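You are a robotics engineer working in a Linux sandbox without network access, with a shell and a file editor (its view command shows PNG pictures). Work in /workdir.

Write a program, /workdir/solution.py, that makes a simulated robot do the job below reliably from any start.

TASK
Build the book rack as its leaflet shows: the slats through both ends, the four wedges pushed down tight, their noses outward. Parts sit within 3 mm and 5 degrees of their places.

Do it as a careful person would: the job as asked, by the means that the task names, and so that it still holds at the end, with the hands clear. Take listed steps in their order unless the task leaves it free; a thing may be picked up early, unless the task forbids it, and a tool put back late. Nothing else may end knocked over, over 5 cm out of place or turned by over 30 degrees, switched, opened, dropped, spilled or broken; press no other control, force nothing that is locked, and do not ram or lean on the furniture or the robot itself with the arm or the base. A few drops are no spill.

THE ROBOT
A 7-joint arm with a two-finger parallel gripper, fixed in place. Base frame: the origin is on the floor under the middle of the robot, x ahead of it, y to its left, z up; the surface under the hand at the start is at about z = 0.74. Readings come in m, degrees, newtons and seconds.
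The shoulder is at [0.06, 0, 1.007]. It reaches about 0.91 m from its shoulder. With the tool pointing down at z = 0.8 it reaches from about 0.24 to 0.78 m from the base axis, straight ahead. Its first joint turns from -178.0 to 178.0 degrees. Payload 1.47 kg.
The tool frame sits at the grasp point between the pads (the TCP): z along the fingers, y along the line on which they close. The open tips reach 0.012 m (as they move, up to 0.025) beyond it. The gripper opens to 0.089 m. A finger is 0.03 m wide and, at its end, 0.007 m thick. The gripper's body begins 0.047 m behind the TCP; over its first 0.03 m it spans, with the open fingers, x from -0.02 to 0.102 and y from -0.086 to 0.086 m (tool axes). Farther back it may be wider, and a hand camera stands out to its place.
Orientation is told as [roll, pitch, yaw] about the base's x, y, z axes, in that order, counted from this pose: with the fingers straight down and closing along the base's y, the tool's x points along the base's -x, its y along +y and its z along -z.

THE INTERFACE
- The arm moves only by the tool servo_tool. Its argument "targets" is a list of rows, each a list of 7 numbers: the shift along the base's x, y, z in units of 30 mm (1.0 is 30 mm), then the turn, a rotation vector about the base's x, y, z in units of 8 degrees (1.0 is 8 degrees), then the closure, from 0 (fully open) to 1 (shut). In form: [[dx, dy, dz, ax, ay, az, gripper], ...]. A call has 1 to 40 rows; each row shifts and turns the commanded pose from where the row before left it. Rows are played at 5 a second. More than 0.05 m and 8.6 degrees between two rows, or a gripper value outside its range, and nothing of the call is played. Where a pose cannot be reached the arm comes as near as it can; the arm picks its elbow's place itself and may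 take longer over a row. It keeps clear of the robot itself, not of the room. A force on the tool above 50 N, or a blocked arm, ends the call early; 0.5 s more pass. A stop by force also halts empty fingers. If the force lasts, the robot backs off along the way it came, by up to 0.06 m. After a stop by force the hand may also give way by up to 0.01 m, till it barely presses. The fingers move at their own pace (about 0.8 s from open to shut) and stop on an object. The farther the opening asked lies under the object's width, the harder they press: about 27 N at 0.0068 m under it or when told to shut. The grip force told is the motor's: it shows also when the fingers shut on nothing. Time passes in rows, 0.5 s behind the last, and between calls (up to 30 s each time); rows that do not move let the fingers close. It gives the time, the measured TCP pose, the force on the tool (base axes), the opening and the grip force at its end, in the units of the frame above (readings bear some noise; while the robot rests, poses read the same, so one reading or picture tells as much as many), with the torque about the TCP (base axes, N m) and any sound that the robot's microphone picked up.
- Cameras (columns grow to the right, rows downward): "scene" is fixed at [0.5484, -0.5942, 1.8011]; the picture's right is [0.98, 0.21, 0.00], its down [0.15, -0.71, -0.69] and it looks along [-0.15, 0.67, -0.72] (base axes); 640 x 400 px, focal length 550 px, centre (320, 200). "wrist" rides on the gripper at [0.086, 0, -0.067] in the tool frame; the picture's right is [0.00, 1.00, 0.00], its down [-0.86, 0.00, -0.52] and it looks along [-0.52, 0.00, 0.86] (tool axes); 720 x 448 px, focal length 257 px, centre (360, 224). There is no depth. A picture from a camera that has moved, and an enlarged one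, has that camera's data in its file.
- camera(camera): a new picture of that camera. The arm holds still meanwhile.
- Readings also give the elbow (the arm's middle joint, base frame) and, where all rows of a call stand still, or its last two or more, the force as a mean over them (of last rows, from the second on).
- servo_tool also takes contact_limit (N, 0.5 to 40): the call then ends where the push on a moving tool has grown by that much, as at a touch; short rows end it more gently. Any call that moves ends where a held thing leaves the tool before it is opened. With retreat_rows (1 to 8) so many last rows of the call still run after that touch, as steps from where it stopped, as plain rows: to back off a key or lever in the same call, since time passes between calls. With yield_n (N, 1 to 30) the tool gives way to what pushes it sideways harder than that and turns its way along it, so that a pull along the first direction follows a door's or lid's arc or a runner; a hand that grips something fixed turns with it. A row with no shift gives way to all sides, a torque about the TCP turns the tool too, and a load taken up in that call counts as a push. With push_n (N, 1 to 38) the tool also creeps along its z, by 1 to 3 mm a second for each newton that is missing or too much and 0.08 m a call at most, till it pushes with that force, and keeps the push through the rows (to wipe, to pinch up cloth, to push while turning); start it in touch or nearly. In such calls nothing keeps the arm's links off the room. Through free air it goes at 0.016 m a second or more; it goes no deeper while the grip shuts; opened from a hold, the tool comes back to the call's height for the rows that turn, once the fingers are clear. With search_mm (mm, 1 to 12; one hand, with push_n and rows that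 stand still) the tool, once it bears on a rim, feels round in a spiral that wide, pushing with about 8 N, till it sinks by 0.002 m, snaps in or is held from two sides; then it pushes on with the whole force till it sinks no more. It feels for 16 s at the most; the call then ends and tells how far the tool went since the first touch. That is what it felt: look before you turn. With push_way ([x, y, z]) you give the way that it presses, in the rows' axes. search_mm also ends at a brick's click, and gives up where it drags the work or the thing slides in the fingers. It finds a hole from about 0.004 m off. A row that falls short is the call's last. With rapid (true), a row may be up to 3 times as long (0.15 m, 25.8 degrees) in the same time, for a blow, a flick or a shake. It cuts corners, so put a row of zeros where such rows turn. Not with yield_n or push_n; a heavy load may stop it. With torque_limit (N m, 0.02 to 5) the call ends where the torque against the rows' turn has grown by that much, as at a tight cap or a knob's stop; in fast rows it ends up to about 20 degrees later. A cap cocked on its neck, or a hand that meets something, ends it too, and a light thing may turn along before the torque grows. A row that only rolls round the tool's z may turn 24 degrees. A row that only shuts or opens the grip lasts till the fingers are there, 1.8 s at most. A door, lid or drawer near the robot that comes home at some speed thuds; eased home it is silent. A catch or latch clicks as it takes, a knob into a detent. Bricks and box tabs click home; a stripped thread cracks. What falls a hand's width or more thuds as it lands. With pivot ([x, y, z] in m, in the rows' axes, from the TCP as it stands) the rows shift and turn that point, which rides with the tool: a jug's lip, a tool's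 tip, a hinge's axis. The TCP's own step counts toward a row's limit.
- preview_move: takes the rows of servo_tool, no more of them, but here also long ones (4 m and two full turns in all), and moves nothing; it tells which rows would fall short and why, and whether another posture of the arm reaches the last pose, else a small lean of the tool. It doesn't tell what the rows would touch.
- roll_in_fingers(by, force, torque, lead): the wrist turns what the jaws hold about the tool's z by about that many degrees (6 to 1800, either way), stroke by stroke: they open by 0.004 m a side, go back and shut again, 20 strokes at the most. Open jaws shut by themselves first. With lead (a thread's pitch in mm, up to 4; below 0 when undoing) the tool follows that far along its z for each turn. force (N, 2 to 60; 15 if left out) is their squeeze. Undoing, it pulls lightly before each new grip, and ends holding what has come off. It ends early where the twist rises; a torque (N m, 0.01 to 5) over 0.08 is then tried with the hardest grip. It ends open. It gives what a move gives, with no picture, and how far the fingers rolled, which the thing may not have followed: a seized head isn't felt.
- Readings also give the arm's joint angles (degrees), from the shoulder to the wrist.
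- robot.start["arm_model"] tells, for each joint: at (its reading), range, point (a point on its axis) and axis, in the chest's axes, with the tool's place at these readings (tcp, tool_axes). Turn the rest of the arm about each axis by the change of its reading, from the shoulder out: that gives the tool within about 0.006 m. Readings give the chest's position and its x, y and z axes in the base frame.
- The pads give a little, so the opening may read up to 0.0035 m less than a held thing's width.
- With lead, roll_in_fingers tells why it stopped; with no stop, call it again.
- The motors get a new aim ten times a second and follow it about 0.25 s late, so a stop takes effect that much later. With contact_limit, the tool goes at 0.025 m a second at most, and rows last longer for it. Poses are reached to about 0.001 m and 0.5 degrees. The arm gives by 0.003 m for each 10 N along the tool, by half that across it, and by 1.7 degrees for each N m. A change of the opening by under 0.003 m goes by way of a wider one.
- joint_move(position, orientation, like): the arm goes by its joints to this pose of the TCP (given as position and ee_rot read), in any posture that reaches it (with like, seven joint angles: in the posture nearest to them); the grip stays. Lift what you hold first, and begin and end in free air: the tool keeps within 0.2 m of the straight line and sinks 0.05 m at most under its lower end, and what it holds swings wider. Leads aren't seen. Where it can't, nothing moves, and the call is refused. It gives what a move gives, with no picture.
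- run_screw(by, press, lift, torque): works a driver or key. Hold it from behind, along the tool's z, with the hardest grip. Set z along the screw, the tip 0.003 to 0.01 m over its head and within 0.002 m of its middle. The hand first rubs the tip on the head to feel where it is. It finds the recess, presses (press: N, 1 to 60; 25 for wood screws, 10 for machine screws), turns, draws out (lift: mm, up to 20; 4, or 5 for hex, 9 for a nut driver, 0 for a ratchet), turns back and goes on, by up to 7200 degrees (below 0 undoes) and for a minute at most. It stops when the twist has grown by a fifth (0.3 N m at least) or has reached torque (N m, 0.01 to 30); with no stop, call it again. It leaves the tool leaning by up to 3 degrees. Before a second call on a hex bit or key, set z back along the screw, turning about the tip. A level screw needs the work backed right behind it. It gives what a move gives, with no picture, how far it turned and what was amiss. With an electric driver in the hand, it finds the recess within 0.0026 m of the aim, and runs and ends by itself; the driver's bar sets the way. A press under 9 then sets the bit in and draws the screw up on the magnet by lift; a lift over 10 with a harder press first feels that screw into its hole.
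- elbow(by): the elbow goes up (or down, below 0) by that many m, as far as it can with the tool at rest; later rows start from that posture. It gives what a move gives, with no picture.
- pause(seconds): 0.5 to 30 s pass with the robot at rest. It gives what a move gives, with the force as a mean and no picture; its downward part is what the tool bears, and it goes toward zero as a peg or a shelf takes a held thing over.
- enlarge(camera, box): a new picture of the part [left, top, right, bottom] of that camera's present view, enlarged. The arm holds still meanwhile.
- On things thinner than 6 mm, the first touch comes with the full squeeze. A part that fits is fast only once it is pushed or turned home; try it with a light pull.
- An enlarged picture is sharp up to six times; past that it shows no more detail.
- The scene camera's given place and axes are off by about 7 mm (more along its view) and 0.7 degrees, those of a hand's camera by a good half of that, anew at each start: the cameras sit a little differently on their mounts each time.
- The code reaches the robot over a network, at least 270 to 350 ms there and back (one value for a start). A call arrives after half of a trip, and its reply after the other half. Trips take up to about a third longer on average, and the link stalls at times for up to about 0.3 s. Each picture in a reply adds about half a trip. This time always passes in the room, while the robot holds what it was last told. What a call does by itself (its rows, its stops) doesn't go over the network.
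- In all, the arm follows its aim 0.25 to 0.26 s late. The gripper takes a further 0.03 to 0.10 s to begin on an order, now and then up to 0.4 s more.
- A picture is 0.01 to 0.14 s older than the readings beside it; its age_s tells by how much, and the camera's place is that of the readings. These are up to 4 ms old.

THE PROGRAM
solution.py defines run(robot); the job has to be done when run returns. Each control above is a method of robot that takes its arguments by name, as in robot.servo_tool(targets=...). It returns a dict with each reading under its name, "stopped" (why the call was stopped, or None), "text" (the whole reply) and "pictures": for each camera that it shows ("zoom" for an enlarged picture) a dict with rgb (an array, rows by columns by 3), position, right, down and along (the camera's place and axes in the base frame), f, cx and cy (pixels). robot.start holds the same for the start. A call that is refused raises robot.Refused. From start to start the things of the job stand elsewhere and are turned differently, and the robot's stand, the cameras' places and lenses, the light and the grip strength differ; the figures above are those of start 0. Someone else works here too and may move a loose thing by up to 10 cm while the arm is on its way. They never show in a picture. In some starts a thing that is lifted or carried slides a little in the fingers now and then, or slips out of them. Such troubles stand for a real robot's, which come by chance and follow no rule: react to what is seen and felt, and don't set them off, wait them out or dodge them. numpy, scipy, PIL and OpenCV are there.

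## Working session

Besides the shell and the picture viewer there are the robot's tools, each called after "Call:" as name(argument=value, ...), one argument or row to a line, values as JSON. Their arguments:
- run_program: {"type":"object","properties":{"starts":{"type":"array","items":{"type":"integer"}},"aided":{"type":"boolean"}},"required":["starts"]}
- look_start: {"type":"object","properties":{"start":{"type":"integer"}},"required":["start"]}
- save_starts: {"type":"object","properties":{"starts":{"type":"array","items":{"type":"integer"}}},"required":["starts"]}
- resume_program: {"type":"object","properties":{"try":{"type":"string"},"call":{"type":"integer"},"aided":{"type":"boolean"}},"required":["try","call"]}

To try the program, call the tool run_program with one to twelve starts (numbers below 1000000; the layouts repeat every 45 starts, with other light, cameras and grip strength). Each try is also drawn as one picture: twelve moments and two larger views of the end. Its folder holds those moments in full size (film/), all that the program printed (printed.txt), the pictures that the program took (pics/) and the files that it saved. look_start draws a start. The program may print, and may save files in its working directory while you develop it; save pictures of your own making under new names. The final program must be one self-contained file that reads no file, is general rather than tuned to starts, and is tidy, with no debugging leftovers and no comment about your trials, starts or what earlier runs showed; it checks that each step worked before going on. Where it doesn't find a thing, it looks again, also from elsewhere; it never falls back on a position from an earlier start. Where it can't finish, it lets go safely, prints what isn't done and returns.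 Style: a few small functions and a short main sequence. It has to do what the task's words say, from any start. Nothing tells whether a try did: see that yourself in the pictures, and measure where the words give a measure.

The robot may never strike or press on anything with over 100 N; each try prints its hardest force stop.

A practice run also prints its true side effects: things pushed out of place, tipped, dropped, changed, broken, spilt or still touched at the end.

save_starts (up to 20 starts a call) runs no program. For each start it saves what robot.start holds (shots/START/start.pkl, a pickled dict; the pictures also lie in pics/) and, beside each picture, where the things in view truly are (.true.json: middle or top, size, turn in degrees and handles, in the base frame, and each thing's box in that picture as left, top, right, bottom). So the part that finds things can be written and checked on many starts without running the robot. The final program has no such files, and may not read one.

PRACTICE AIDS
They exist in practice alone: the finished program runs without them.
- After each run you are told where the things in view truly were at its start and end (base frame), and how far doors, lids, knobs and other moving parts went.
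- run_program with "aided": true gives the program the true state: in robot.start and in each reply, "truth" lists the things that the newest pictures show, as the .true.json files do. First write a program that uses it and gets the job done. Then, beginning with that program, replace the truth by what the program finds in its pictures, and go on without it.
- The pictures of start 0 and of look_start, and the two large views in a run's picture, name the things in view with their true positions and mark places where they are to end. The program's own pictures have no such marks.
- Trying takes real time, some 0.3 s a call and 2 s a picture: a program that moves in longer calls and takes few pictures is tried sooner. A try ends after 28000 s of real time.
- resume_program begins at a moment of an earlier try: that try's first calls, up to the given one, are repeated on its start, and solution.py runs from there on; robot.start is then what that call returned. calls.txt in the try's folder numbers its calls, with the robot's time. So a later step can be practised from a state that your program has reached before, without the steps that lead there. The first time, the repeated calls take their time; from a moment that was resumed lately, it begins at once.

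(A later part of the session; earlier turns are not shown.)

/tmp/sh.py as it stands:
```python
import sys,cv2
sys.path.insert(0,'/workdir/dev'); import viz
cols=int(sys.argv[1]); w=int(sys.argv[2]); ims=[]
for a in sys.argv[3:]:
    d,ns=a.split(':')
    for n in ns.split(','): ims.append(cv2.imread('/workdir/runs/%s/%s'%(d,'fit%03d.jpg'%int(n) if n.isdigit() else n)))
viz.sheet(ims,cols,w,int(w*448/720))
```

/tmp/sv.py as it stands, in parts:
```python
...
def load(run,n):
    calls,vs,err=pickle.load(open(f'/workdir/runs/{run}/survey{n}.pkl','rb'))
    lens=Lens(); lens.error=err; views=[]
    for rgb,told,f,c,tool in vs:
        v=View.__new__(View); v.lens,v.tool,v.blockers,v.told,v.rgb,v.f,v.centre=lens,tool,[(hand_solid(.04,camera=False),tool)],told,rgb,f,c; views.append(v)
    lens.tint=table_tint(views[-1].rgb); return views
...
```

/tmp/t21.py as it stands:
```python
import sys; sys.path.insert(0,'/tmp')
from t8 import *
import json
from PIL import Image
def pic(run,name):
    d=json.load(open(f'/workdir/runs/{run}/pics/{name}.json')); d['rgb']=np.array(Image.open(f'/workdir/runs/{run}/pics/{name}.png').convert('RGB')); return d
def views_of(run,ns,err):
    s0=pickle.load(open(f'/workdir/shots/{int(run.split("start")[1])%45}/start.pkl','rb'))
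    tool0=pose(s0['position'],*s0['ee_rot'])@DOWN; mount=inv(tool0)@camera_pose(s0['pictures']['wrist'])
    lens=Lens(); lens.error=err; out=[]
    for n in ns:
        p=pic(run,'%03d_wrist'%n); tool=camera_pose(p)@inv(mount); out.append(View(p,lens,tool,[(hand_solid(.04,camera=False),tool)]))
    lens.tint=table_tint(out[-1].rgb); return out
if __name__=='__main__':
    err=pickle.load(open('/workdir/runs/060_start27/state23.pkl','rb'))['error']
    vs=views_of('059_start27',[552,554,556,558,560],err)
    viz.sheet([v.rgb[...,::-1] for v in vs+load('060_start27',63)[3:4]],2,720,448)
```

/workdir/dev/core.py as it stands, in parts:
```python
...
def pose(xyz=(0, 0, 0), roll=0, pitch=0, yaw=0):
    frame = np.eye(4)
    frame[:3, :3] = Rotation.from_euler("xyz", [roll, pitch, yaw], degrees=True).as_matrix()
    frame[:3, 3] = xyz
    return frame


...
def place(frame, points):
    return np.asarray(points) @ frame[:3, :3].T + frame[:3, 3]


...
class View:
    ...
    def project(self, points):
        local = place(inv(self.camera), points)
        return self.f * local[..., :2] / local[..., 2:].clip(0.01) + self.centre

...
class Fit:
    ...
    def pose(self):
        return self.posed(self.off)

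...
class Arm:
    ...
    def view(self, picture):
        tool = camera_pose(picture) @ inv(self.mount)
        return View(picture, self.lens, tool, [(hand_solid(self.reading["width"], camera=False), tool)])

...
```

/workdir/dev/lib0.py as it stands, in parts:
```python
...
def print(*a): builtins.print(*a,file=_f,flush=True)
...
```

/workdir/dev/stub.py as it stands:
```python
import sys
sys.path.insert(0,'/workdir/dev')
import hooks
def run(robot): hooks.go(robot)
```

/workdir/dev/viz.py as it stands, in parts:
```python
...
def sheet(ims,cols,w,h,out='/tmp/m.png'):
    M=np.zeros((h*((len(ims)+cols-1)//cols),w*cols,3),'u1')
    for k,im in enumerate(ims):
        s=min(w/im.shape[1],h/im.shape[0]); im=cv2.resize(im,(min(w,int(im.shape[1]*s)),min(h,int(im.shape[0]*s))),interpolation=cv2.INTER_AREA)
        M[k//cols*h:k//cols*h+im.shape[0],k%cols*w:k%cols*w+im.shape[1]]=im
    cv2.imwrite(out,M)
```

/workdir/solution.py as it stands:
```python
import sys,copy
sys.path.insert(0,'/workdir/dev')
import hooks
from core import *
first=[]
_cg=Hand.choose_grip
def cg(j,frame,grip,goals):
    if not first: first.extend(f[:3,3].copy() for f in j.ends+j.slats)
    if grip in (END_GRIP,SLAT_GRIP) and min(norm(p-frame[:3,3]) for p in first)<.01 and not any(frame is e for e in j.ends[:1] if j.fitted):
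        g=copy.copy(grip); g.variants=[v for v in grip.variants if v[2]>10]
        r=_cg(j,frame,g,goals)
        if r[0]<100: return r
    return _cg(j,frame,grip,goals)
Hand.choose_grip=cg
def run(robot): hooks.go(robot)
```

```bash
cd /workdir/runs; for r in 064_start*; do echo $r; grep "held: width 0.0\(17\|18\|41\|42\)\|> park\|PRINT\|> fit_second" $r/log.txt | cut -c1-110; done; grep -B22 "PRINT the second end" 064_start66/log.txt | cut -c1-170
```

```text
064_start186
   held: width 0.018 grip 24.0 [ -17.2 -0. 84.8 -164.  0. -90. ]
 > park a slat [286.4 687.3 752.4 -0.7 -2.3 127.3] c65
   held: width 0.0421 grip 3.1 [ 13.8 0. 29.6 180. 20. 180. ]
   held: width 0.042 grip 4.3 [ 15. 0. 19.2 180. 0. 180. ]
 > park a slat [ 76.7 748.3 766.6 -0.1 -0.2 -134.1] c131
   held: width 0.042 grip 3.1 [ 13.8 0. 29.6 180. 20. 180. ]
   held: width 0.0422 grip 4.7 [ 15. 0. 19.2 180. 0. 180. ]
> fit_second_end c297
   held: width 0.0181 grip 23.7 [ -17.2 -0. 84.8 -164.  0. -90. ]
PRINT The rack is built.
064_start65
   held: width 0.0179 grip 23.0 [ -17.2 -0. 84.8 -164.  0. -90. ]
 > park a slat [ 206.3 662.5 769.1 -0.6 -0.1 -132.8] c66
   held: width 0.0421 grip 3.3 [ 13.8 0. 29.6 180. 20. 180. ]
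   held: width 0.0419 grip 4.2 [ 15. 0. 19.2 180. 0. 180. ]
 > park a slat [ 145.8 719.8 770.  0.1 -0.5 -132.4] c131
   held: width 0.042 grip 4.3 [ 13.8 0. 29.6 180. 20. 180. ]
   held: width 0.0424 grip 3.7 [ 15. 0. 19.2 180. 0. 180. ]
PRINT the second wedge: it slipped out of the fingers
> fit_second_end c316
   held: width 0.018 grip 22.6 [ -17.2 -0. 84.8 -164.  0. -90. ]
PRINT The rack is built.
064_start66
   held: width 0.0179 grip 28.0 [ -17.2 -0. 84.8 -164.  0. -90. ]
 > park a slat [ 271.7 560.6 767.7 0.7 0. -155.6] c66
   held: width 0.0421 grip 2.6 [ 13.8 0. 29.6 180. 20. 180. ]
   held: width 0.0418 grip 5.1 [ 15. 0. 19.2 180. 0. 180. ]
 > park a slat [ 237. 637.2 767.6 1.  0.1 -155.5] c126
   held: width 0.0419 grip 2.9 [ 13.8 0. 29.6 180. 20. 180. ]
   held: width 0.042 grip 4.6 [ 15. 0. 19.2 180. 0. 180. ]
> fit_second_end c280
   held: width 0.0179 grip 28.3 [ -17.2 -0. 84.8 -164.  0. -90. ]
PRINT the second end: an end is not where it was
   held: width 0.018 grip 27.8 [ 0. -0. 83. 180. 0. -90.]
> fit_second_end c349
   held: width 0.0177 grip 27.5 [ 0. -0. 83. 180. 0. -90.]
PRINT The rack is built.
064_start70
   held: width 0.018 grip 28.3 [ -17.2 -0. 84.8 -164.  0. -90. ]
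 > park a slat [ 180.2 619.8 752.7 -0.7 -0.4 -134.5] c67
   held: width 0.0421 grip 3.4 [ 15. 0. 19.2 180. 0. 180. ]
 > park a slat [102.7 753.8 767.2 0. 0.3 45.7] c137
   held: width 0.042 grip 5.2 [ 13.8 0. 29.6 180. 20. 180. ]
   held: width 0.0418 grip 3.1 [ 15. 0. 19.2 180. 0. 180. ]
> fit_second_end c289
   held: width 0.018 grip 27.9 [ -17.2 -0. 84.8 -164.  0. -90. ]
PRINT The rack is built.
 > press [278.3 444.3 831.5 0.2 -0.3 136.6] [279.7 445.2 825.6 0.1 -0.1 137. ] c260
   c263 t515 servo 14 {'push': 1} at [261. 459.2 852.5] [-0.6, 0.0, -42.9] F [0.3, 0.2, -0.7] [0.09, -0.05, 0.0] w 0.0  
   c264 t518 servo 14 {'push': 1} at [261.1 459.3 851.4] [-0.6, 0.0, -42.9] F [-0.4, -0.3, 1.1] [-0.09, 0.08, 0.89] w 0.0  
   c265 t522 servo 14 {'push': 1.3} at [261. 459.1 850.9] [-0.6, 0.0, -42.9] F [-0.6, 0.1, -0.2] [-0.12, 0.1, 1.06] w 0.0  
   c266 t526 servo 14 {'push': 1.6} at [261. 459.2 850.4] [-0.6, 0.0, -42.9] F [-0.2, 0.6, 1.4] [0.0, 0.28, 1.54] w 0.0  
> look_around 0 c267
   survey end 0.65 end 0.69 holder 0.67 board 0.67 | t551
   ends [262. 413.9 740.9 0. 0. -42.4] [594. 362.1 745.6 -4.5 0. 54.9] slats wedges 2
> fit_second_end c280
 > pick an end [594. 362.1 745.6 -4.5 0. 54.9] c280
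   route z 1090..1090..921 goal [ 582.9 369.9 906.1 -215.1 20.5 0. ] turn -80 bend 0
   fit 78 an end 0.71 off [ 0.3 0.2 -0.1 -0.2 0. -0.1] pose [594.1 362.4 745.6 -4.7 0. 54.8]
   held: width 0.0179 grip 28.3 [ -17.2 -0. 84.8 -164.  0. -90. ]
 > carry [474.8 219.9 756.9 0. -6. 137.6] c287
   route z 854..870..862 goal [ 476.9 208.7 842.7 -134.1 15.9 -6.2] turn 81 bend 40
   fit 79 an end 0.73 off [-0. 1. 0.2 0.2 0.1 0. ] pose [474.3 219.7 777.2 0.6 -6.2 137.6]
   fit 80 a slat 0.82 off [ 1.1 1.1 0. -0.1 0.2 -1. ] pose [305.3 330.2 783.5 -0. -1.2 137.5]
   fit 81 a slat 0.79 off [ 1.9 -1.3 0.9 0.1 0.5 0.6] pose [349.1 379.4 783.8 -0.1 -1. 137.5]
   c296 t584 servo 4 {'cont': 3} at [432.6 249.3 827.1] [-0.1, 16.5, -132.3] F [0.7, -0.6, -1.5]  w 0.0179 stopped in row 4: TOUCH 
   fit 82 an end 0.68 off [ 0. -0.3 -0.1 0.1 -0. -0.1] pose [437.1 254.5 741. -0.1 -0.1 137.7]
   route z 921..1002..1002 goal [ 333.9 364. 1001.9 -121.4 15.  0. ] turn 11 bend 0
   fit 83 an end 0.37 off [-6.2 0.2 0. -0. -0.8 -0.1] pose [257.5 418.2 740.9 -0. -0.8 -42.4]
PRINT the second end: an end is not where it was
```

```bash
cd /workdir/dev; cp stub.py ../solution.py
```

```text
(no output)
```

Call:
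run_program(
  starts=[110,111,112,113,115,116,118,119,120,121,73,75],
)

```text
start 110: the program ran to its end; ended at 1109 s after 573 calls; force stops 0; side effects: none; picture: runs/065_start110/film.png
truly, at the start (base frame, m): rack end middle [0.353, 0.61, 0.802], turned -65.0 degrees; rack end middle [0.312, 0.378, 0.802], turned 144.0 degrees; slat middle [0.145, 0.72, 0.767], turned 47.0 degrees; slat middle [0.206, 0.663, 0.767], turned 47.0 degrees; wedge middle [0.576, 0.148, 0.782], turned -53.0 degrees; wedge middle [0.62, 0.18, 0.782], turned -53.0 degrees; wedge middle [0.665, 0.213, 0.782], turned -53.0 degrees; wedge middle [0.709, 0.246, 0.782], turned -53.0 degrees; wedge board middle [0.616, 0.261, 0.759], turned -53.0 degrees
truly, at the end (base frame, m): rack end middle [0.472, 0.443, 0.802], turned 10.0 degrees; rack end middle [0.297, 0.412, 0.802], turned -170.0 degrees; slat middle [0.379, 0.46, 0.785], turned 10.0 degrees; slat middle [0.39, 0.395, 0.785], turned 10.0 degrees; wedge middle [0.282, 0.376, 0.793], turned -170.0 degrees; wedge middle [0.27, 0.441, 0.793], turned -170.0 degrees; wedge middle [0.488, 0.478, 0.793], turned 10.0 degrees; wedge middle [0.499, 0.414, 0.793], turned 10.0 degrees; wedge board middle [0.618, 0.263, 0.759], turned -53.0 degrees; book rack leaflet middle [0.619, 0.738, 0.873], turned -48.0 degrees; slat board middle [0.175, 0.691, 0.75], turned -43.0 degrees
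the first slat: it slipped out of the fingers
the second slat: it slipped out of the fingers
the second end: a slat is not where it was
the second end: an end is not where it was
The rack is built.

start 111: the program ran to its end; ended at 862 s after 417 calls; force stops 0; side effects: none; picture: runs/065_start111/film.png
truly, at the start (base frame, m): rack end middle [0.382, 0.426, 0.802], turned -44.0 degrees; rack end middle [0.591, 0.365, 0.807], turned -125.0 degrees; slat middle [0.237, 0.637, 0.767], turned 25.0 degrees; slat middle [0.272, 0.561, 0.767], turned 25.0 degrees; wedge middle [0.621, 0.097, 0.782], turned -42.0 degrees; wedge middle [0.658, 0.137, 0.782], turned -42.0 degrees; wedge middle [0.695, 0.178, 0.782], turned -42.0 degrees; wedge middle [0.732, 0.219, 0.782], turned -42.0 degrees; wedge board middle [0.638, 0.216, 0.759], turned -42.0 degrees
truly, at the end (base frame, m): rack end middle [0.262, 0.42, 0.802], turned -44.0 degrees; rack end middle [0.391, 0.297, 0.802], turned -44.0 degrees; slat middle [0.349, 0.382, 0.785], turned -44.0 degrees; slat middle [0.304, 0.335, 0.785], turned -44.0 degrees; wedge middle [0.224, 0.411, 0.793], turned 136.0 degrees; wedge middle [0.269, 0.459, 0.793], turned 136.0 degrees; wedge middle [0.429, 0.306, 0.793], turned -44.0 degrees; wedge middle [0.384, 0.259, 0.793], turned -44.0 degrees; slat board middle [0.255, 0.599, 0.75], turned -65.0 degrees; wedge board middle [0.638, 0.217, 0.759], turned -42.0 degrees
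The rack is built.

start 112: the program ran to its end; ended at 919 s after 445 calls; force stops 0; side effects: none; picture: runs/065_start112/film.png
truly, at the start (base frame, m): rack end middle [0.405, 0.397, 0.802], turned -92.0 degrees; rack end middle [0.432, 0.132, 0.811], turned 158.0 degrees; slat middle [0.119, 0.549, 0.767], turned 44.0 degrees; slat middle [0.177, 0.489, 0.767], turned 44.0 degrees; wedge middle [0.531, 0.01, 0.782], turned -37.0 degrees; wedge middle [0.564, 0.054, 0.782], turned -37.0 degrees; wedge middle [0.597, 0.098, 0.782], turned -37.0 degrees; wedge middle [0.629, 0.142, 0.782], turned -37.0 degrees; wedge board middle [0.537, 0.13, 0.759], turned -37.0 degrees
truly, at the end (base frame, m): rack end middle [0.26, 0.346, 0.802], turned -168.0 degrees; rack end middle [0.434, 0.384, 0.802], turned -168.0 degrees; slat middle [0.34, 0.397, 0.785], turned 12.0 degrees; slat middle [0.354, 0.332, 0.785], turned 12.0 degrees; wedge middle [0.247, 0.309, 0.793], turned -168.0 degrees; wedge middle [0.233, 0.373, 0.793], turned -168.0 degrees; wedge middle [0.448, 0.42, 0.793], turned 12.0 degrees; wedge middle [0.462, 0.356, 0.793], turned 12.0 degrees; slat board middle [0.148, 0.519, 0.75], turned -46.0 degrees; book rack leaflet middle [0.573, 0.648, 0.873], turned -32.0 degrees; wedge board middle [0.536, 0.131, 0.759], turned -36.0 degrees
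the first slat: it slipped out of the fingers
The rack is built.

start 113: the program ran to its end; ended at 908 s after 467 calls; force stops 0; side effects: none; picture: runs/065_start113/film.png
truly, at the start (base frame, m): rack end middle [0.307, 0.461, 0.802], turned -154.0 degrees; rack end middle [0.446, 0.114, 0.807], turned 101.0 degrees; slat middle [0.109, 0.621, 0.767], turned 44.0 degrees; slat middle [0.16, 0.367, 0.751], turned -67.0 degrees; wedge middle [0.568, 0.001, 0.782], turned -43.0 degrees; wedge middle [0.605, 0.041, 0.782], turned -43.0 degrees; wedge middle [0.642, 0.082, 0.782], turned -43.0 degrees; wedge middle [0.68, 0.122, 0.782], turned -43.0 degrees; book rack leaflet middle [0.592, 0.632, 0.873], turned -42.0 degrees
truly, at the end (base frame, m): rack end middle [0.507, 0.349, 0.802], turned -38.0 degrees; rack end middle [0.368, 0.459, 0.802], turned 142.0 degrees; slat middle [0.417, 0.378, 0.785], turned -38.0 degrees; slat middle [0.458, 0.43, 0.785], turned -38.0 degrees; wedge middle [0.544, 0.361, 0.793], turned -38.0 degrees; wedge middle [0.503, 0.309, 0.793], turned -38.0 degrees; wedge middle [0.33, 0.446, 0.793], turned 142.0 degrees; wedge middle [0.371, 0.498, 0.793], turned 142.0 degrees; book rack leaflet middle [0.592, 0.632, 0.873], turned -42.0 degrees; wedge board middle [0.586, 0.12, 0.759], turned -43.0 degrees; slat board middle [0.138, 0.591, 0.75], turned -46.0 degrees
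the first slat: the fingers missed a slat
The rack is built.

start 115: the program ran to its end; ended at 989 s after 484 calls; force stops 0; side effects: none; picture: runs/065_start115/film.png
truly, at the start (base frame, m): rack end middle [0.465, 0.519, 0.802], turned 113.0 degrees; rack end middle [0.252, 0.446, 0.802], turned -16.0 degrees; slat middle [0.104, 0.755, 0.767], turned 45.0 degrees; slat middle [0.18, 0.622, 0.751], turned 45.0 degrees; wedge middle [0.532, 0.161, 0.782], turned -39.0 degrees; wedge middle [0.567, 0.204, 0.782], turned -39.0 degrees; wedge middle [0.601, 0.247, 0.782], turned -39.0 degrees; wedge middle [0.635, 0.29, 0.782], turned -39.0 degrees
truly, at the end (base frame, m): rack end middle [0.456, 0.439, 0.802], turned 126.0 degrees; rack end middle [0.352, 0.583, 0.802], turned -54.0 degrees; slat middle [0.377, 0.492, 0.785], turned 126.0 degrees; slat middle [0.431, 0.53, 0.785], turned -54.0 degrees; wedge middle [0.496, 0.441, 0.793], turned -54.0 degrees; wedge middle [0.442, 0.402, 0.793], turned -54.0 degrees; wedge middle [0.312, 0.581, 0.793], turned 126.0 degrees; wedge middle [0.366, 0.62, 0.793], turned 126.0 degrees; book rack leaflet middle [0.592, 0.758, 0.873], turned -56.0 degrees; wedge board middle [0.541, 0.281, 0.759], turned -39.0 degrees; slat board middle [0.133, 0.725, 0.75], turned -45.0 degrees
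the first slat: it slipped out of the fingers
The rack is built.

start 116: the program ran to its end; ended at 839 s after 419 calls; force stops 0; side effects: none; picture: runs/065_start116/film.png
truly, at the start (base frame, m): rack end middle [0.447, 0.448, 0.802], turned -150.0 degrees; rack end middle [0.523, 0.304, 0.807], turned 134.0 degrees; slat middle [0.069, 0.661, 0.767], turned 45.0 degrees; slat middle [0.206, 0.315, 0.746], turned 120.0 degrees; wedge middle [0.518, 0.039, 0.782], turned -37.0 degrees; wedge middle [0.551, 0.083, 0.782], turned -37.0 degrees; wedge middle [0.584, 0.127, 0.782], turned -37.0 degrees; wedge middle [0.617, 0.171, 0.782], turned -37.0 degrees; slat board middle [0.099, 0.631, 0.75], turned -45.0 degrees
truly, at the end (base frame, m): rack end middle [0.318, 0.339, 0.802], turned -61.0 degrees; rack end middle [0.231, 0.494, 0.802], turned 119.0 degrees; slat middle [0.303, 0.433, 0.785], turned 119.0 degrees; slat middle [0.246, 0.4, 0.785], turned 119.0 degrees; wedge middle [0.192, 0.497, 0.793], turned 119.0 degrees; wedge middle [0.249, 0.529, 0.793], turned 119.0 degrees; wedge middle [0.357, 0.337, 0.793], turned -61.0 degrees; wedge middle [0.3, 0.304, 0.793], turned -61.0 degrees; slat board middle [0.099, 0.631, 0.75], turned -45.0 degrees; book rack leaflet middle [0.559, 0.668, 0.873], turned -43.0 degrees
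The rack is built.

start 118: the program ran to its end; ended at 1385 s after 663 calls; force stops 0; side effects: none; picture: runs/065_start118/film.png
truly, at the start (base frame, m): rack end middle [0.24, 0.298, 0.802], turned -156.0 degrees; rack end middle [0.426, 0.214, 0.811], turned -36.0 degrees; slat middle [0.199, 0.555, 0.746], turned 47.0 degrees; slat middle [0.098, 0.571, 0.767], turned 44.0 degrees; wedge middle [0.52, 0.051, 0.782], turned -22.0 degrees; wedge middle [0.54, 0.102, 0.782], turned -22.0 degrees; wedge middle [0.561, 0.153, 0.782], turned -22.0 degrees; wedge middle [0.581, 0.204, 0.782], turned -22.0 degrees; slat board middle [0.069, 0.601, 0.75], turned -46.0 degrees
truly, at the end (base frame, m): rack end middle [0.171, 0.367, 0.802], turned -146.0 degrees; rack end middle [0.318, 0.467, 0.802], turned 34.0 degrees; slat middle [0.263, 0.39, 0.785], turned 34.0 degrees; slat middle [0.226, 0.444, 0.785], turned 34.0 degrees; wedge middle [0.172, 0.327, 0.793], turned -146.0 degrees; wedge middle [0.135, 0.382, 0.793], turned -146.0 degrees; wedge middle [0.317, 0.506, 0.793], turned 34.0 degrees; wedge middle [0.354, 0.453, 0.793], turned 34.0 degrees; slat board middle [0.069, 0.601, 0.75], turned -46.0 degrees; book rack leaflet middle [0.501, 0.714, 0.873], turned -63.0 degrees
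the first slat: an end is not where it was
the second wedge: it slipped out of the fingers
the second end: an end is not where it was
tightening the wedges: an end is not to be seen
The rack is built.

start 119: the program ran to its end; ended at 915 s after 455 calls; force stops 0; side effects: none; picture: runs/065_start119/film.png
truly, at the start (base frame, m): rack end middle [0.423, 0.285, 0.802], turned 151.0 degrees; rack end middle [0.644, 0.242, 0.811], turned -72.0 degrees; slat middle [0.269, 0.58, 0.767], turned 63.0 degrees; slat middle [0.344, 0.542, 0.767], turned 63.0 degrees; wedge middle [0.633, 0.052, 0.782], turned -45.0 degrees; wedge middle [0.672, 0.091, 0.782], turned -45.0 degrees; wedge middle [0.711, 0.13, 0.782], turned -45.0 degrees; wedge middle [0.749, 0.169, 0.782], turned -45.0 degrees; slat board middle [0.306, 0.561, 0.75], turned -27.0 degrees; duster middle [0.061, 0.696, 0.758], its own corners [[0.061, 0.784, 0.741], [0.173, 0.729, 0.753], [0.015, 0.564, 0.741], [-0.043, 0.742, 0.741]], 34% lying open
truly, at the end (base frame, m): rack end middle [0.43, 0.245, 0.802], turned 77.0 degrees; rack end middle [0.47, 0.418, 0.802], turned -103.0 degrees; slat middle [0.417, 0.339, 0.785], turned 77.0 degrees; slat middle [0.482, 0.324, 0.785], turned 77.0 degrees; wedge middle [0.457, 0.217, 0.793], turned -103.0 degrees; wedge middle [0.393, 0.231, 0.793], turned -103.0 degrees; wedge middle [0.442, 0.446, 0.793], turned 77.0 degrees; wedge middle [0.507, 0.432, 0.793], turned 77.0 degrees; wedge board middle [0.654, 0.172, 0.759], turned -45.0 degrees; slat board middle [0.306, 0.561, 0.75], turned -27.0 degrees; book rack leaflet middle [0.711, 0.586, 0.873], turned -48.0 degrees
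The rack is built.

start 120: the program ran to its end; ended at 910 s after 447 calls; force stops 0; side effects: none; picture: runs/065_start120/film.png
truly, at the start (base frame, m): rack end middle [0.37, 0.329, 0.802], turned 121.0 degrees; rack end middle [0.524, 0.204, 0.807], turned 104.0 degrees; slat middle [0.272, 0.452, 0.75], turned 61.0 degrees; slat middle [0.234, 0.557, 0.767], turned 41.0 degrees; wedge middle [0.6, 0.009, 0.782], turned -49.0 degrees; wedge middle [0.642, 0.045, 0.782], turned -49.0 degrees; wedge middle [0.683, 0.081, 0.782], turned -49.0 degrees; wedge middle [0.724, 0.118, 0.782], turned -49.0 degrees; slat board middle [0.206, 0.589, 0.75], turned -49.0 degrees
truly, at the end (base frame, m): rack end middle [0.34, 0.266, 0.802], turned 71.0 degrees; rack end middle [0.397, 0.434, 0.802], turned 71.0 degrees; slat middle [0.4, 0.339, 0.785], turned 71.0 degrees; slat middle [0.337, 0.361, 0.785], turned 71.0 degrees; wedge middle [0.364, 0.235, 0.793], turned -109.0 degrees; wedge middle [0.301, 0.257, 0.793], turned -109.0 degrees; wedge middle [0.373, 0.465, 0.793], turned 71.0 degrees; wedge middle [0.435, 0.444, 0.793], turned 71.0 degrees; slat board middle [0.206, 0.589, 0.75], turned -49.0 degrees; book rack leaflet middle [0.589, 0.685, 0.873], turned -57.0 degrees; wedge board middle [0.632, 0.127, 0.759], turned -49.0 degrees
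the first slat: it slipped out of the fingers
The rack is built.

start 121: the program ran to its end; ended at 833 s after 429 calls; force stops 0; side effects: none; picture: runs/065_start121/film.png
truly, at the start (base frame, m): rack end middle [0.246, 0.265, 0.802], turned -145.0 degrees; rack end middle [0.33, 0.423, 0.802], turned -78.0 degrees; slat middle [0.096, 0.556, 0.767], turned 61.0 degrees; slat middle [0.169, 0.516, 0.767], turned 61.0 degrees; wedge middle [0.552, 0.013, 0.782], turned -41.0 degrees; wedge middle [0.588, 0.055, 0.782], turned -41.0 degrees; wedge middle [0.624, 0.096, 0.782], turned -41.0 degrees; wedge middle [0.66, 0.138, 0.782], turned -41.0 degrees; slat board middle [0.133, 0.536, 0.75], turned -29.0 degrees; book rack leaflet middle [0.554, 0.59, 0.873], turned -57.0 degrees
truly, at the end (base frame, m): rack end middle [0.439, 0.383, 0.802], turned -55.0 degrees; rack end middle [0.337, 0.529, 0.802], turned -55.0 degrees; slat middle [0.415, 0.475, 0.785], turned -55.0 degrees; slat middle [0.361, 0.437, 0.785], turned -55.0 degrees; wedge middle [0.298, 0.527, 0.793], turned 125.0 degrees; wedge middle [0.352, 0.565, 0.793], turned 125.0 degrees; wedge middle [0.479, 0.385, 0.793], turned -55.0 degrees; wedge middle [0.425, 0.347, 0.793], turned -55.0 degrees; book rack leaflet middle [0.554, 0.59, 0.873], turned -57.0 degrees; slat board middle [0.133, 0.536, 0.75], turned -29.0 degrees
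The rack is built.

start 73: the program ran to its end; ended at 999 s after 507 calls; force stops 0; side effects: none; picture: runs/065_start73/film.png
truly, at the start (base frame, m): rack end middle [0.24, 0.298, 0.802], turned -156.0 degrees; rack end middle [0.426, 0.214, 0.811], turned -36.0 degrees; slat middle [0.199, 0.555, 0.746], turned 47.0 degrees; slat middle [0.098, 0.571, 0.767], turned 44.0 degrees; wedge middle [0.52, 0.051, 0.782], turned -22.0 degrees; wedge middle [0.54, 0.102, 0.782], turned -22.0 degrees; wedge middle [0.561, 0.153, 0.782], turned -22.0 degrees; wedge middle [0.581, 0.204, 0.782], turned -22.0 degrees; slat board middle [0.069, 0.601, 0.75], turned -46.0 degrees
truly, at the end (base frame, m): rack end middle [0.173, 0.369, 0.802], turned -147.0 degrees; rack end middle [0.322, 0.467, 0.802], turned 33.0 degrees; slat middle [0.266, 0.391, 0.785], turned 33.0 degrees; slat middle [0.229, 0.446, 0.785], turned 33.0 degrees; wedge middle [0.173, 0.33, 0.793], turned -147.0 degrees; wedge middle [0.137, 0.385, 0.793], turned -147.0 degrees; wedge middle [0.322, 0.506, 0.793], turned 33.0 degrees; wedge middle [0.358, 0.451, 0.793], turned 33.0 degrees; slat board middle [0.069, 0.601, 0.75], turned -46.0 degrees; book rack leaflet middle [0.501, 0.714, 0.873], turned -63.0 degrees
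the first slat: an end is not where it was
The rack is built.

start 75: the program ran to its end; ended at 920 s after 473 calls; force stops 0; side effects: none; picture: runs/065_start75/film.png
truly, at the start (base frame, m): rack end middle [0.37, 0.329, 0.802], turned 121.0 degrees; rack end middle [0.524, 0.204, 0.807], turned 104.0 degrees; slat middle [0.272, 0.452, 0.75], turned 61.0 degrees; slat middle [0.234, 0.557, 0.767], turned 41.0 degrees; wedge middle [0.6, 0.009, 0.782], turned -49.0 degrees; wedge middle [0.642, 0.045, 0.782], turned -49.0 degrees; wedge middle [0.683, 0.081, 0.782], turned -49.0 degrees; wedge middle [0.724, 0.118, 0.782], turned -49.0 degrees
truly, at the end (base frame, m): rack end middle [0.334, 0.272, 0.802], turned 70.0 degrees; rack end middle [0.395, 0.44, 0.802], turned 70.0 degrees; slat middle [0.395, 0.345, 0.785], turned 70.0 degrees; slat middle [0.333, 0.367, 0.785], turned 70.0 degrees; wedge middle [0.358, 0.241, 0.793], turned -110.0 degrees; wedge middle [0.296, 0.263, 0.793], turned -110.0 degrees; wedge middle [0.37, 0.471, 0.793], turned 70.0 degrees; wedge middle [0.433, 0.449, 0.793], turned 70.0 degrees; slat board middle [0.206, 0.589, 0.75], turned -49.0 degrees; book rack leaflet middle [0.589, 0.685, 0.873], turned -57.0 degrees; wedge board middle [0.63, 0.126, 0.759], turned -49.0 degrees
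The rack is built.
```

```bash
cd /workdir/runs; f(){ echo "== $1 $2"; grep -B$3 -A${4:-0} "PRINT $2" 065_start$1/log.txt | grep -v "route\|^   ft" | cut -c1-175; }; f 110 "the second end" 9 3; f 113 "the first slat" 6 3; f 118 "the first slat" 9 3;  f 118 "the second end" 9 3; f 118 tight 3 4; f 73 "the first slat" 9 3
```

```text
== 110 the second end
 > pick an end [352.4 610.2 741.2 0. 0. 114.8] c307
   fit 75 an end 0.72 off [-0.2 0.5 -0.6 -0.1 0. -0.3] pose [352. 609.9 740.7 -0.1 0. 114.6]
   held: width 0.0181 grip 26.1 [ 0. -0. 83. 180. 0. -90.]
 > carry [ 568.1 462.7 756.7 0.  0. -169.6] c314
   fit 76 an end 0.19 off [ 0.4 -0.1 0.5 -0.2 0.1 0.5] pose [ 567.9 462.5 797.4 0. -0.3 -169.2]
   fit 77 an end 0.68 off [ -0.2 3.1 -25.7 -0. 0.3 -0.2] pose [ 568.9 459.3 771.3 0.2 -0.1 -169.9]
   fit 78 a slat 0.22 off [ 0.7 2.7 0.5 -0. 0. 0.6] pose [ 378.3 394.3 784.5 -0. -1.3 -167.4]
PRINT the second end: a slat is not where it was
> let_go a slat is not where it was c318
   c319 t635 servo 3 {'cont': 3} at [569.7 462.5 849.6] [-0.3, -0.2, -79.7] F [0.4, 0.0, -1.7]  w 0.0181  
> look_around 1 c321
--
   fit 81 a slat 0.82 off [ 1.1 3.6 -0.4 -0.2 0.5 -1.6] pose [371.5 360.1 783.3 -0.1 -0.8 165.3]
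   fit 82 a slat 0.78 off [ 1.7 -0.3 1.4 0.1 1.3 0.7] pose [387.8 424.1 784.2 0. -0.4 165. ]
   c349 t693 servo 1 {} at [526. 354.2 831.3] [-0.3, -0.2, -104.7] F [-1.5, 0.7, 6.3]  w 0.0185  
   c350 t694 servo 1 {} at [525.9 354.4 830.9] [-0.2, 0.1, -104.6] F [-0.7, 2.2, 6.9]  w 0.0185  
   c351 t695 servo 1 {} at [526.2 355.2 829.3] [-0.1, 0.2, -104.6] F [-0.2, 2.6, 8.3]  w 0.0185  
   c352 t696 servo 4 {'cont': 3} at [526. 356.2 827.2] [0.0, 0.3, -104.6] F [-0.3, -0.8, -2.0]  w 0.0185 stopped in row 3: TOUCH 
   fit 83 an end 0.38 off [-0.8 3.6 0. -0. 0. 0.2] pose [526.2 353.4 744.7 -0.4 0.3 165.5]
   fit 84 an end 0.13 off [-1.3 -1.1 0. 0. -0.2 -0.2] pose [293. 414.8 740.5 0. -0.2 -15. ]
PRINT the second end: an end is not where it was
> let_go an end is not where it was c362
> look_around 2 c364
   survey end 0.18 end 0.66 end 0.18 end 0.63 holder 0.66 board 0.67 | t743
== 113 the first slat
   fit 21 a slat 0.83 off [-0. 0.3 0.6 -0.1 -0.1 0.2] pose [ 224.6 383.9 746.7 -0. -0.2 -176.8]
   opening 40.3 -> 40.8 F 0.1
   opening 40.7 -> 40.8 F 0.0
   opening 41.1 -> 40.8 F 0.0
   opening 40.3 -> 40.8 F 0.0
PRINT the first slat: the fingers missed a slat
> let_go the fingers missed a slat c94
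> look_around 1 c96
   survey end 0.74 end 0.76 holder 0.61 slat 0.77 slat 0.74 slat 0.77 slat 0.77 slat 0.77 slat 0.74 slat 0.74 slat 0.74 board 0.67 | t221
== 118 the first slat
   bare 0.0
   fit 40 a slat 0.66 off [-0.1 0. 0.1 0. 0.2 0. ] pose [ 287.9 403. 788.4 0.3 0.6 -146.8]
   bare 0.0
   fit 41 a slat 0.66 off [ 0. 0.1 -0.3 0. -0.5 -0. ] pose [ 273.3 393.7 787.4 0.4 0.2 -146.7]
   bare 0.0
   fit 42 an end 0.15 off [-5.9 2.8 0. -0. -0. 1.3] pose [174.3 371.8 742.9 -0. -0. 34.6]
PRINT the first slat: an end is not where it was
> let_go an end is not where it was c102
> look_around 1 c104
   survey end 0.12 end 0.50 end 0.12 end 0.42 end 0.17 end 0.15 end 0.13 end 0.13 end 0.14 holder 0.41 holder 0.32 holder 0.22 holder 0.27 holder 0.15 holder 0.09 slat 0.56 sl
== 118 the second end
   fit 111 an end 0.55 off [-1.7 -0.9 0.4 0.3 -0.2 -0.1] pose [425.9 212.5 749. 0.3 -0.2 143.5]
   held: width 0.018 grip 28.1 [ 0. -0. 83. 180. 0. -90.]
 > carry [ 418.7 528.4 758.5 0.  0. -146.8] c458
   fit 112 an end 0.54 off [-0.3 -0.5 0.1 0.2 -0.2 -0.2] pose [ 419.2 529.5 804.3 0.3 0. -147.5]
   fit 113 a slat 0.65 off [ 1. 0.9 1. 0. 0.4 -1.1] pose [ 270.4 393.4 785.8 0.3 -1. -146.8]
   fit 114 a slat 0.61 off [ 0.8 1.5 0.5 -0. 0.9 -1.7] pose [ 233.3 447.2 785.  0.2 -1.6 -147. ]
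   c466 t976 servo 4 {'cont': 3} at [377.1 501.9 830.3] [0.3, 0.3, -56.9] F [-0.6, 0.8, -1.9]  w 0.018 stopped in row 3: TOUCH 
   fit 115 an end 0.29 off [ 0.3 -0.2 -0. 0. 0.1 -0.1] pose [ 376.9 503. 747.4 -0.  0.2 -147.1]
PRINT the second end: an end is not where it was
> let_go an end is not where it was c468
> look_around 1 c470
   survey end 0.38 end 0.39 end 0.39 end 0.16 end 0.38 end 0.14 end 0.21 end 0.19 end 0.39 end 0.39 end 0.21 end 0.19 end 0.20 end 0.15 end 0.14 holder 0.50 board 0.51 | t1005
== 118 tight
   c593 t1226 servo 14 {'push': 1} at [363.4 458.8 853.6] [-0.2, -0.1, -145.8] F [-0.3, -0.3, 0.0] [-0.05, 0.0, 0.07] w 0.0  
   c594 t1229 servo 14 {'push': 1} at [363.9 459. 849.8] [-0.2, -0.1, -145.8] F [0.5, -0.2, 0.4] [0.02, -0.02, 0.54] w 0.0  
> look_around 0 c595
PRINT tightening the wedges: an end is not to be seen
> let_go an end is not to be seen c608
> look_around 1 c610
   survey end 0.38 end 0.33 end 0.33 end 0.18 end 0.17 end 0.15 end 0.19 end 0.12 end 0.33 end 0.33 end 0.15 end 0.19 end 0.12 end 0.18 end 0.13 end 0.37 end 0.34 end 0.34 end
   ends [171.5 366. 742.7 0. 0. 34.8] [ 316.4 467. 742.6 0.  0. -144.9] slats wedges 0
== 73 the first slat
   bare 0.0
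   fit 24 a slat 0.76 off [-0.5 -0.1 -0.3 0. -0.6 0.1] pose [ 288.4 401.7 786.9 -0.  0.3 -147.6]
   bare 0.0
   fit 25 a slat 0.76 off [-0.2 -0. -0.1 0.1 -0.1 0.1] pose [ 273.2 391.4 786.7 0.  0.2 -147.6]
   bare 0.0
   fit 26 an end 0.16 off [-5.1 3.6 0. -0. -0. 0. ] pose [174.3 373.2 741.3 -0. -0. 32.4]
PRINT the first slat: an end is not where it was
> let_go an end is not where it was c99
> look_around 1 c101
   survey end 0.19 end 0.64 end 0.19 end 0.60 holder 0.51 slat 0.67 slat 0.66 slat 0.67 slat 0.67 slat 0.66 slat 0.66 slat 0.66 slat 0.66 board 0.60 | t222
```

```bash
cd /workdir/runs; sed -n 1,22p 065_start118/log.txt | cut -c1-170; grep "survey\|lens" 065_start118/log.txt | cut -c1-120; grep -B22 "PRINT the first slat" 065_start73/log.txt | cut -c1-170; ls 065_start118/survey*; rm -f /tmp/m.png; python3 /tmp/sh.py 4 440 065_start73:22,23,24,26 065_start118:41,42,112,115 065_start110:77,78,83,84
```

```text
> look_around 0 c0
   c3 t7 joint 0 {} at [ 98.9 523.5 1089.8] [0.1, 22.2, -135.0] F [1.3, -0.5, 0.0]  w 0.0398  [70.9, -3.9, 20.4, 106.7, -16.5, 62.4, 52.2]
   survey end 0.47 end 0.44 end 0.16 end 0.16 end 0.12 end 0.11 end 0.17 holder 0.39 holder 0.29 holder 0.25 holder 0.09 holder 0.23 holder 0.18 slat 0.53 slat 0.62 board
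   ends [429.4 211.7 751.4 0. 0. 144.4] [242.5 295.2 742. 0. 0. 23.4] slats [200.7 551.9 747. -0.6 0.2 47.5] [ 99.4 568. 765.9 -0.1 0.2 44.6] wedges 4
> calibrate c13
   route z 1090..1090..1019 goal [ 299.5 222.7 1019.5 -231.7 -10.  0. ] turn -97 bend 0
   route z 1019..1019..934 goal [ 231.5 309. 934.2 -231.7 20.  0. ] turn 0 bend 0
   route z 1090..1090..995 goal [ 276. 349.2 992.9 -121.7 -0.  0. ] turn -0 bend 57
   route z 995..995..932 goal [271. 289.3 932.2 -11.7 25. 0. ] turn 110 bend 0
   route z 932..1011..1011 goal [ 134. 317.8 1010.6 -11.7 -15. -0. ] turn 0 bend 0
   fit 1 an end 0.54 off [-4. 1.7 -2.2 -0. 0.2 0.8] pose [238.2 295.1 739.8 -0. 0.2 24.2]
   fit 2 an end 0.54 off [-3.4 2. -2.1 0. 0.2 0.7] pose [238.6 295.6 739.9 0. 0.2 24.1]
   fit 3 an end 0.63 off [ 0.9 1.2 -1.7 -0.1 -0.1 0.6] pose [242.8 296.6 740.3 -0.1 -0.1 24. ]
   fit 4 an end 0.47 off [-0.5 5.7 -0.6 0.1 -0.2 0.7] pose [239.8 300.2 741.4 0.1 -0.2 24.1]
   fit 5 an end 0.46 off [-0.5 5.7 -0.7 0.1 -0.1 0.7] pose [239.8 300.1 741.3 0.1 -0.1 24.1]
   fit 6 an end 0.47 off [-0.4 5.7 -0.5 0.2 -0.2 0.6] pose [239.9 300.2 741.5 0.1 -0.2 24. ]
   fit 7 an end 0.63 off [ 0.2 5.6 -2.5 -0.1 0.1 0.8] pose [240.5 300.4 739.5 -0.1 0.1 24.2]
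   fit 8 an end 0.54 off [ 0. 0. -0.3 0.1 0. 0. ] pose [240.1 297.5 740.1 -0. 0.1 23.8]
   fit 9 an end 0.54 off [ 0.2 0.2 -0.5 0.2 -0.1 0. ] pose [240.2 297.8 740. 0.1 -0.1 23.8]
   fit 10 an end 0.63 off [-0.2 0.1 -0. 0.1 0. -0.2] pose [239.9 297.5 740.4 0. 0.1 23.6]
   fit 11 an end 0.47 off [-0.1 -0. 0.5 -0.1 -0. -0. ] pose [240. 297.4 741. -0.2 0. 23.7]
   fit 12 an end 0.47 off [-0.2 -0. 0.7 -0.1 -0. -0. ] pose [240. 297.4 741.1 -0.2 0. 23.7]
   survey end 0.47 end 0.44 end 0.16 end 0.16 end 0.12 end 0.11 end 0.17 holder 0.39 holder 0.29 holder 0.25 holder 0.09
   lens [-0.56 0.51 0.38 -0.03 -0.43 0.28]
   survey end 0.52 end 0.47 holder 0.42 holder 0.32 holder 0.30 holder 0.20 holder 0.16 holder 0.26 slat 0.57 slat 0.57 
   survey end 0.48 end 0.51 holder 0.42 holder 0.32 holder 0.30 holder 0.20 holder 0.16 holder 0.25 slat 0.55 slat 0.53 
   survey end 0.12 end 0.50 end 0.12 end 0.42 end 0.17 end 0.15 end 0.13 end 0.13 end 0.14 holder 0.41 holder 0.32 holde
   survey end 0.43 end 0.51 end 0.43 end 0.43 end 0.17 end 0.15 end 0.15 end 0.11 end 0.17 holder 0.42 holder 0.42 holde
   survey end 0.43 end 0.51 end 0.43 end 0.43 end 0.36 end 0.16 end 0.43 end 0.14 end 0.12 holder 0.41 holder 0.33 holde
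   survey end 0.38 end 0.51 end 0.38 end 0.29 end 0.15 end 0.15 end 0.15 end 0.23 end 0.16 holder 0.41 holder 0.42 holde
   survey end 0.38 end 0.52 end 0.38 end 0.28 end 0.16 end 0.16 end 0.16 end 0.13 end 0.16 holder 0.42 holder 0.42 holde
   survey end 0.38 end 0.51 end 0.38 end 0.18 end 0.18 end 0.14 end 0.20 end 0.38 end 0.15 holder 0.44 holder 0.09 holde
   survey end 0.38 end 0.51 end 0.38 end 0.16 end 0.38 end 0.16 end 0.13 end 0.13 end 0.15 holder 0.49 board 0.49 | t708
   survey end 0.38 end 0.51 end 0.38 end 0.18 end 0.17 end 0.13 end 0.19 end 0.19 end 0.14 holder 0.47 board 0.51 | t942
   survey end 0.38 end 0.39 end 0.39 end 0.16 end 0.38 end 0.14 end 0.21 end 0.19 end 0.39 end 0.39 end 0.21 end 0.19 en
   survey end 0.38 end 0.34 end 0.34 end 0.18 end 0.17 end 0.19 end 0.15 end 0.14 end 0.34 end 0.34 end 0.19 end 0.15 en
   survey end 0.37 end 0.33 end 0.33 end 0.18 end 0.18 end 0.19 end 0.15 end 0.14 end 0.33 end 0.33 end 0.19 end 0.15 en
   survey end 0.38 end 0.33 end 0.33 end 0.18 end 0.17 end 0.15 end 0.19 end 0.12 end 0.33 end 0.33 end 0.15 end 0.19 en
   route z 1090..1090..921 goal [ 177.7 528.1 869.2 -133.  9.9 -5.1] turn 2 bend 0
   fit 19 a slat 0.79 off [-0. 0.2 0.1 0.1 0.6 0. ] pose [ 199.5 554.4 747.8 -1.  0.5 -132.8]
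   opening 40.3 -> 42.2 F 3.7
   held: width 0.0422 grip 3.7 [ 29.9 0. 27.1 180. 10. 180. ]
 > carry [ 359.9 413.9 846.3 0. -8. -147.1] c73
   route z 792..872..872 goal [ 334. 397.2 872.4 -147.1 2.  0. ] turn -14 bend 57
   fit 20 a slat 0.54 off [ 1.5 -0.8 -2. -0.1 -2. 0.2] pose [ 359.3 413. 844.6 0. -9.9 -147.1]
   fit 21 an end 0.72 off [ 0.4 -0. -0. -0. 0. 0.1] pose [179.9 372.6 741.3 -0. 0. 33. ]
   fit 22 a slat 0.71 off [-0.2 0.7 -3.6 0.1 -2.5 -0.5] pose [ 336.6 432.4 782.5 0.2 -2.6 -147.8]
   base [-0.7 -1. -0.2 2.1 3.4 0. ] w 0.0419 5.8 slat [-60.2 2.2 2. -0.1 1. -0.8]
 > push_slat -1 0.06 c85
   ft [ 0.6 1.7 -1.4 0.6 -2.8 -1. ] w 0.0419 6.2 slat [-27.8 1.8 0.9 -0.1 1. -0.7]
   fit 23 a slat 0.74 off [-1.6 -0. 0.5 -0. -0. -0. ] pose [ 298.7 407.4 787.8 -0.  0.9 -147.8]
   bare 0.0
   ft [ 1.1 1.3 -1.9 -3.5 -3.7 1.9] w 0.0419 5.9 slat [-16.9 1.2 0.8 -0.1 0.9 -0.7]
   fit 24 a slat 0.76 off [-0.5 -0.1 -0.3 0. -0.6 0.1] pose [ 288.4 401.7 786.9 -0.  0.3 -147.6]
   bare 0.0
   ft [ 1. 0.6 -0.8 -4. 4.9 -7. ] w 0.0419 6.1 slat [ 0.1 1.1 -0.1 -0.1 0.4 -0.6]
   fit 25 a slat 0.76 off [-0.2 -0. -0.1 0.1 -0.1 0.1] pose [ 273.2 391.4 786.7 0.  0.2 -147.6]
   bare 0.0
   route z 919..941..941 goal [ 205.9 389. 941.3 -147.6 10.  0. ] turn -0 bend 0
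   fit 26 an end 0.16 off [-5.1 3.6 0. -0. -0. 0. ] pose [174.3 373.2 741.3 -0. -0. 32.4]
PRINT the first slat: an end is not where it was
065_start118/survey117.pkl
065_start118/survey13.pkl
065_start118/survey161.pkl
065_start118/survey189.pkl
065_start118/survey252.pkl
065_start118/survey279.pkl
065_start118/survey322.pkl
065_start118/survey352.pkl
065_start118/survey38.pkl
065_start118/survey451.pkl
065_start118/survey483.pkl
065_start118/survey523.pkl
065_start118/survey567.pkl
065_start118/survey608.pkl
065_start118/survey623.pkl
065_start118/survey69.pkl
```

View /tmp/m.png

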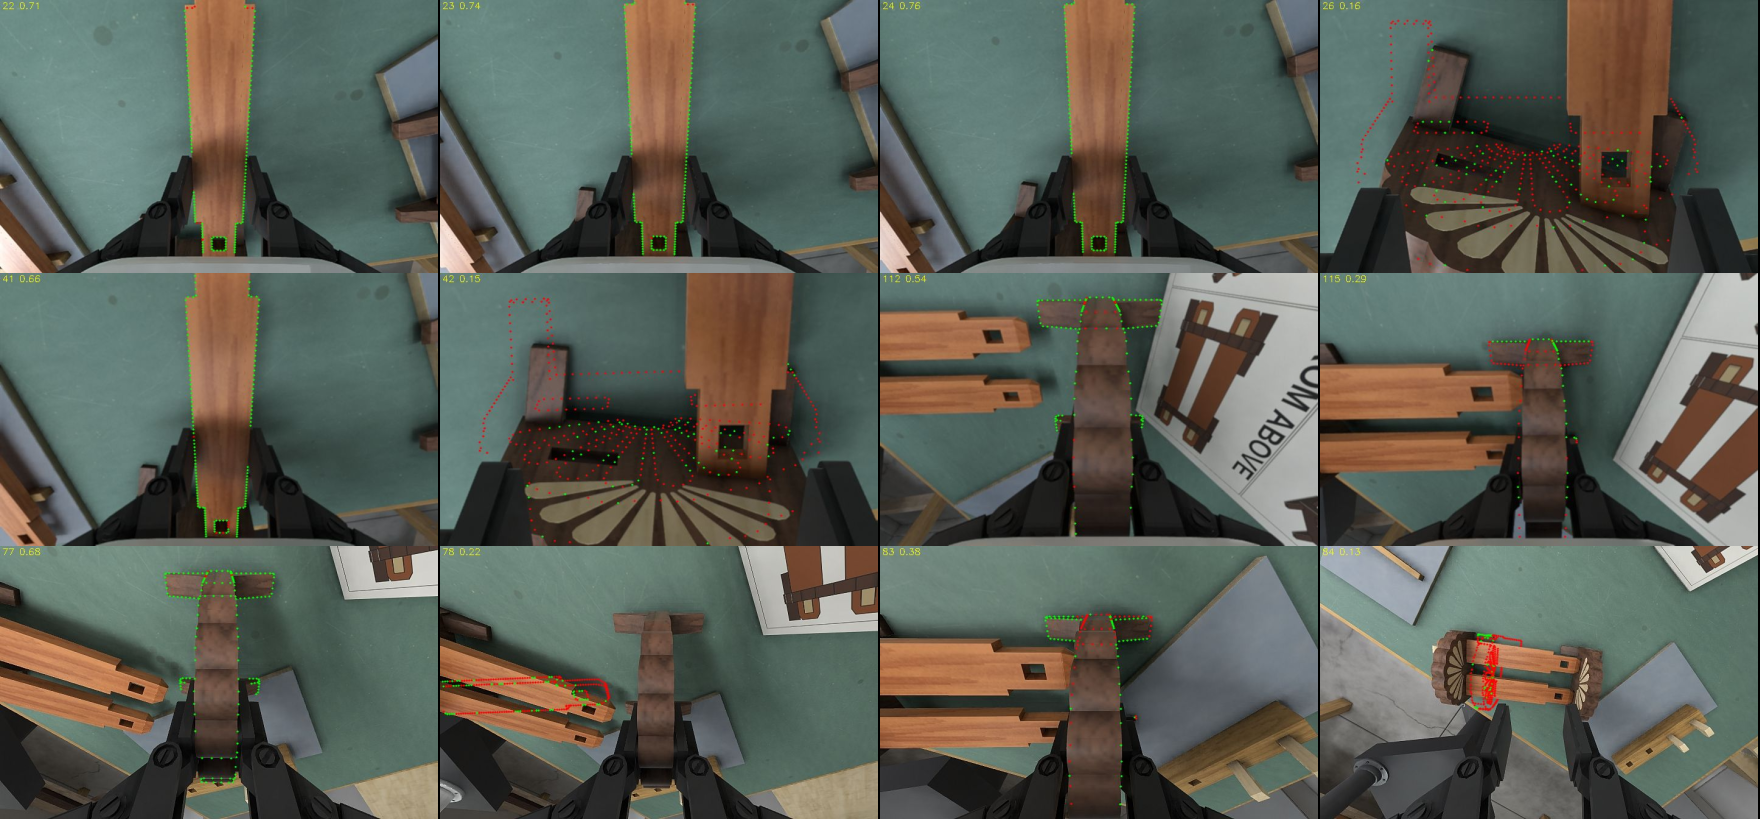

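```bash
cd /workdir/dev; cat > /tmp/t27.py <<'EOF'
import sys; sys.path.insert(0,'/tmp')
from t21 import *
run='065_start118'
ims=[]
for n,st in ((608,595),(623,610),(352,339),(38,25)):
    sts=sorted(int(re.findall(r'(\d+)\.pkl',f)[0]) for f in glob.glob(f'/workdir/runs/{run}/state*.pkl')); st=max(k for k in sts if k<n)
    s=pickle.load(open(f'/workdir/runs/{run}/state{st}.pkl','rb')); vs=load(run,n)
    parts=[(SLAT if k[0] else WEDGE,s['ends'][0]@v) for k,v in s['fitted'].items()]
    for i,e in enumerate(s['ends']):
        a=Fit(END,e,vs,[4,4,4,3,3,4]); b=Fit(END,e,vs,[4,4,4,3,3,4],blockers=parts+[(END,s['ends'][1-i])])
        print(n,i,round(a.score,2),round(b.score,2),(b.pose[:3,3]*1e3).round(1),[(len(v),round(float(v.mean()),2)) for _,v in b.edges])
        if n==608:
            for k in range(len(b.lines)):
                im=b.lines[k].view.rgb[...,::-1].copy(); p=b.lines[k].view.project(place(b.pose,b.lines[k].points)); c=p.mean(0).astype(int)
                im=np.pad(im,((90,90),(90,90),(0,0)))[c[1]:c[1]+180,c[0]:c[0]+180]; im=cv2.resize(im,None,fx=2,fy=2,interpolation=cv2.INTER_CUBIC)
                for q,v in zip((p-c+90)*2+.5,b.edges[k][1]): im[int(q[1].clip(0,359)),int(q[0].clip(0,359))]=(0,255,0) if v>.35 else (0,0,255)
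                ims.append(im)
viz.sheet(ims,5,360,360)
EOF
rm -f /tmp/m.png; python3 /tmp/t27.py; cd ../runs; for r in 057_start* 06[345]_start*; do grep -h "^   survey" $r/log.txt | tail -1 | awk -v r=$r '{m=0;n=0;for(i=1;i<NF;i++){if($i=="end"){a[n++]=$(i+1)}}; print r,a[0],a[1]}'; done | sort -k3 -n | head -12
```

```text
608 0 0.38 0.45 [171.6 365.6 742.8] [(381, 0.34), (366, 0.54), (120, 0.49), (439, 0.43), (309, 0.47)]
608 1 0.33 0.38 [316.5 467.4 742. ] [(420, 0.36), (79, 0.41), (402, 0.39), (212, 0.42), (124, 0.35)]
623 0 0.37 0.46 [171.4 365.9 742.7] [(342, 0.37), (271, 0.55), (14, 0.57), (440, 0.46), (258, 0.46)]
623 1 0.34 0.4 [316.7 466.9 742.5] [(236, 0.39), (225, 0.42), (407, 0.42), (159, 0.44), (156, 0.33)]
352 0 0.38 0.46 [180.1 369.8 742.6] [(371, 0.36), (335, 0.57), (28, 0.51), (436, 0.46), (267, 0.46)]
352 1 0.51 0.51 [424.2 213.2 749.1] [(442, 0.58), (378, 0.5), (238, 0.48), (457, 0.52), (467, 0.46)]
38 0 0.52 0.52 [424.6 213.6 749. ] [(445, 0.58), (457, 0.52), (237, 0.47), (456, 0.52), (493, 0.48)]
38 1 0.47 0.47 [239.3 297.8 742.4] [(286, 0.45), (154, 0.48), (9, 0.37), (521, 0.48), (455, 0.47)]
065_start118 0.38 0.33
057_start225 0.42 0.38
065_start120 0.41 0.38
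064_start65 0.40 0.39
065_start119 0.44 0.40
057_start235 0.40 0.41
057_start226 0.41 0.42
063_start117 0.42 0.42
063_start183 0.46 0.44
063_start74 0.46 0.44
064_start186 0.40 0.44
064_start70 0.44 0.44
```

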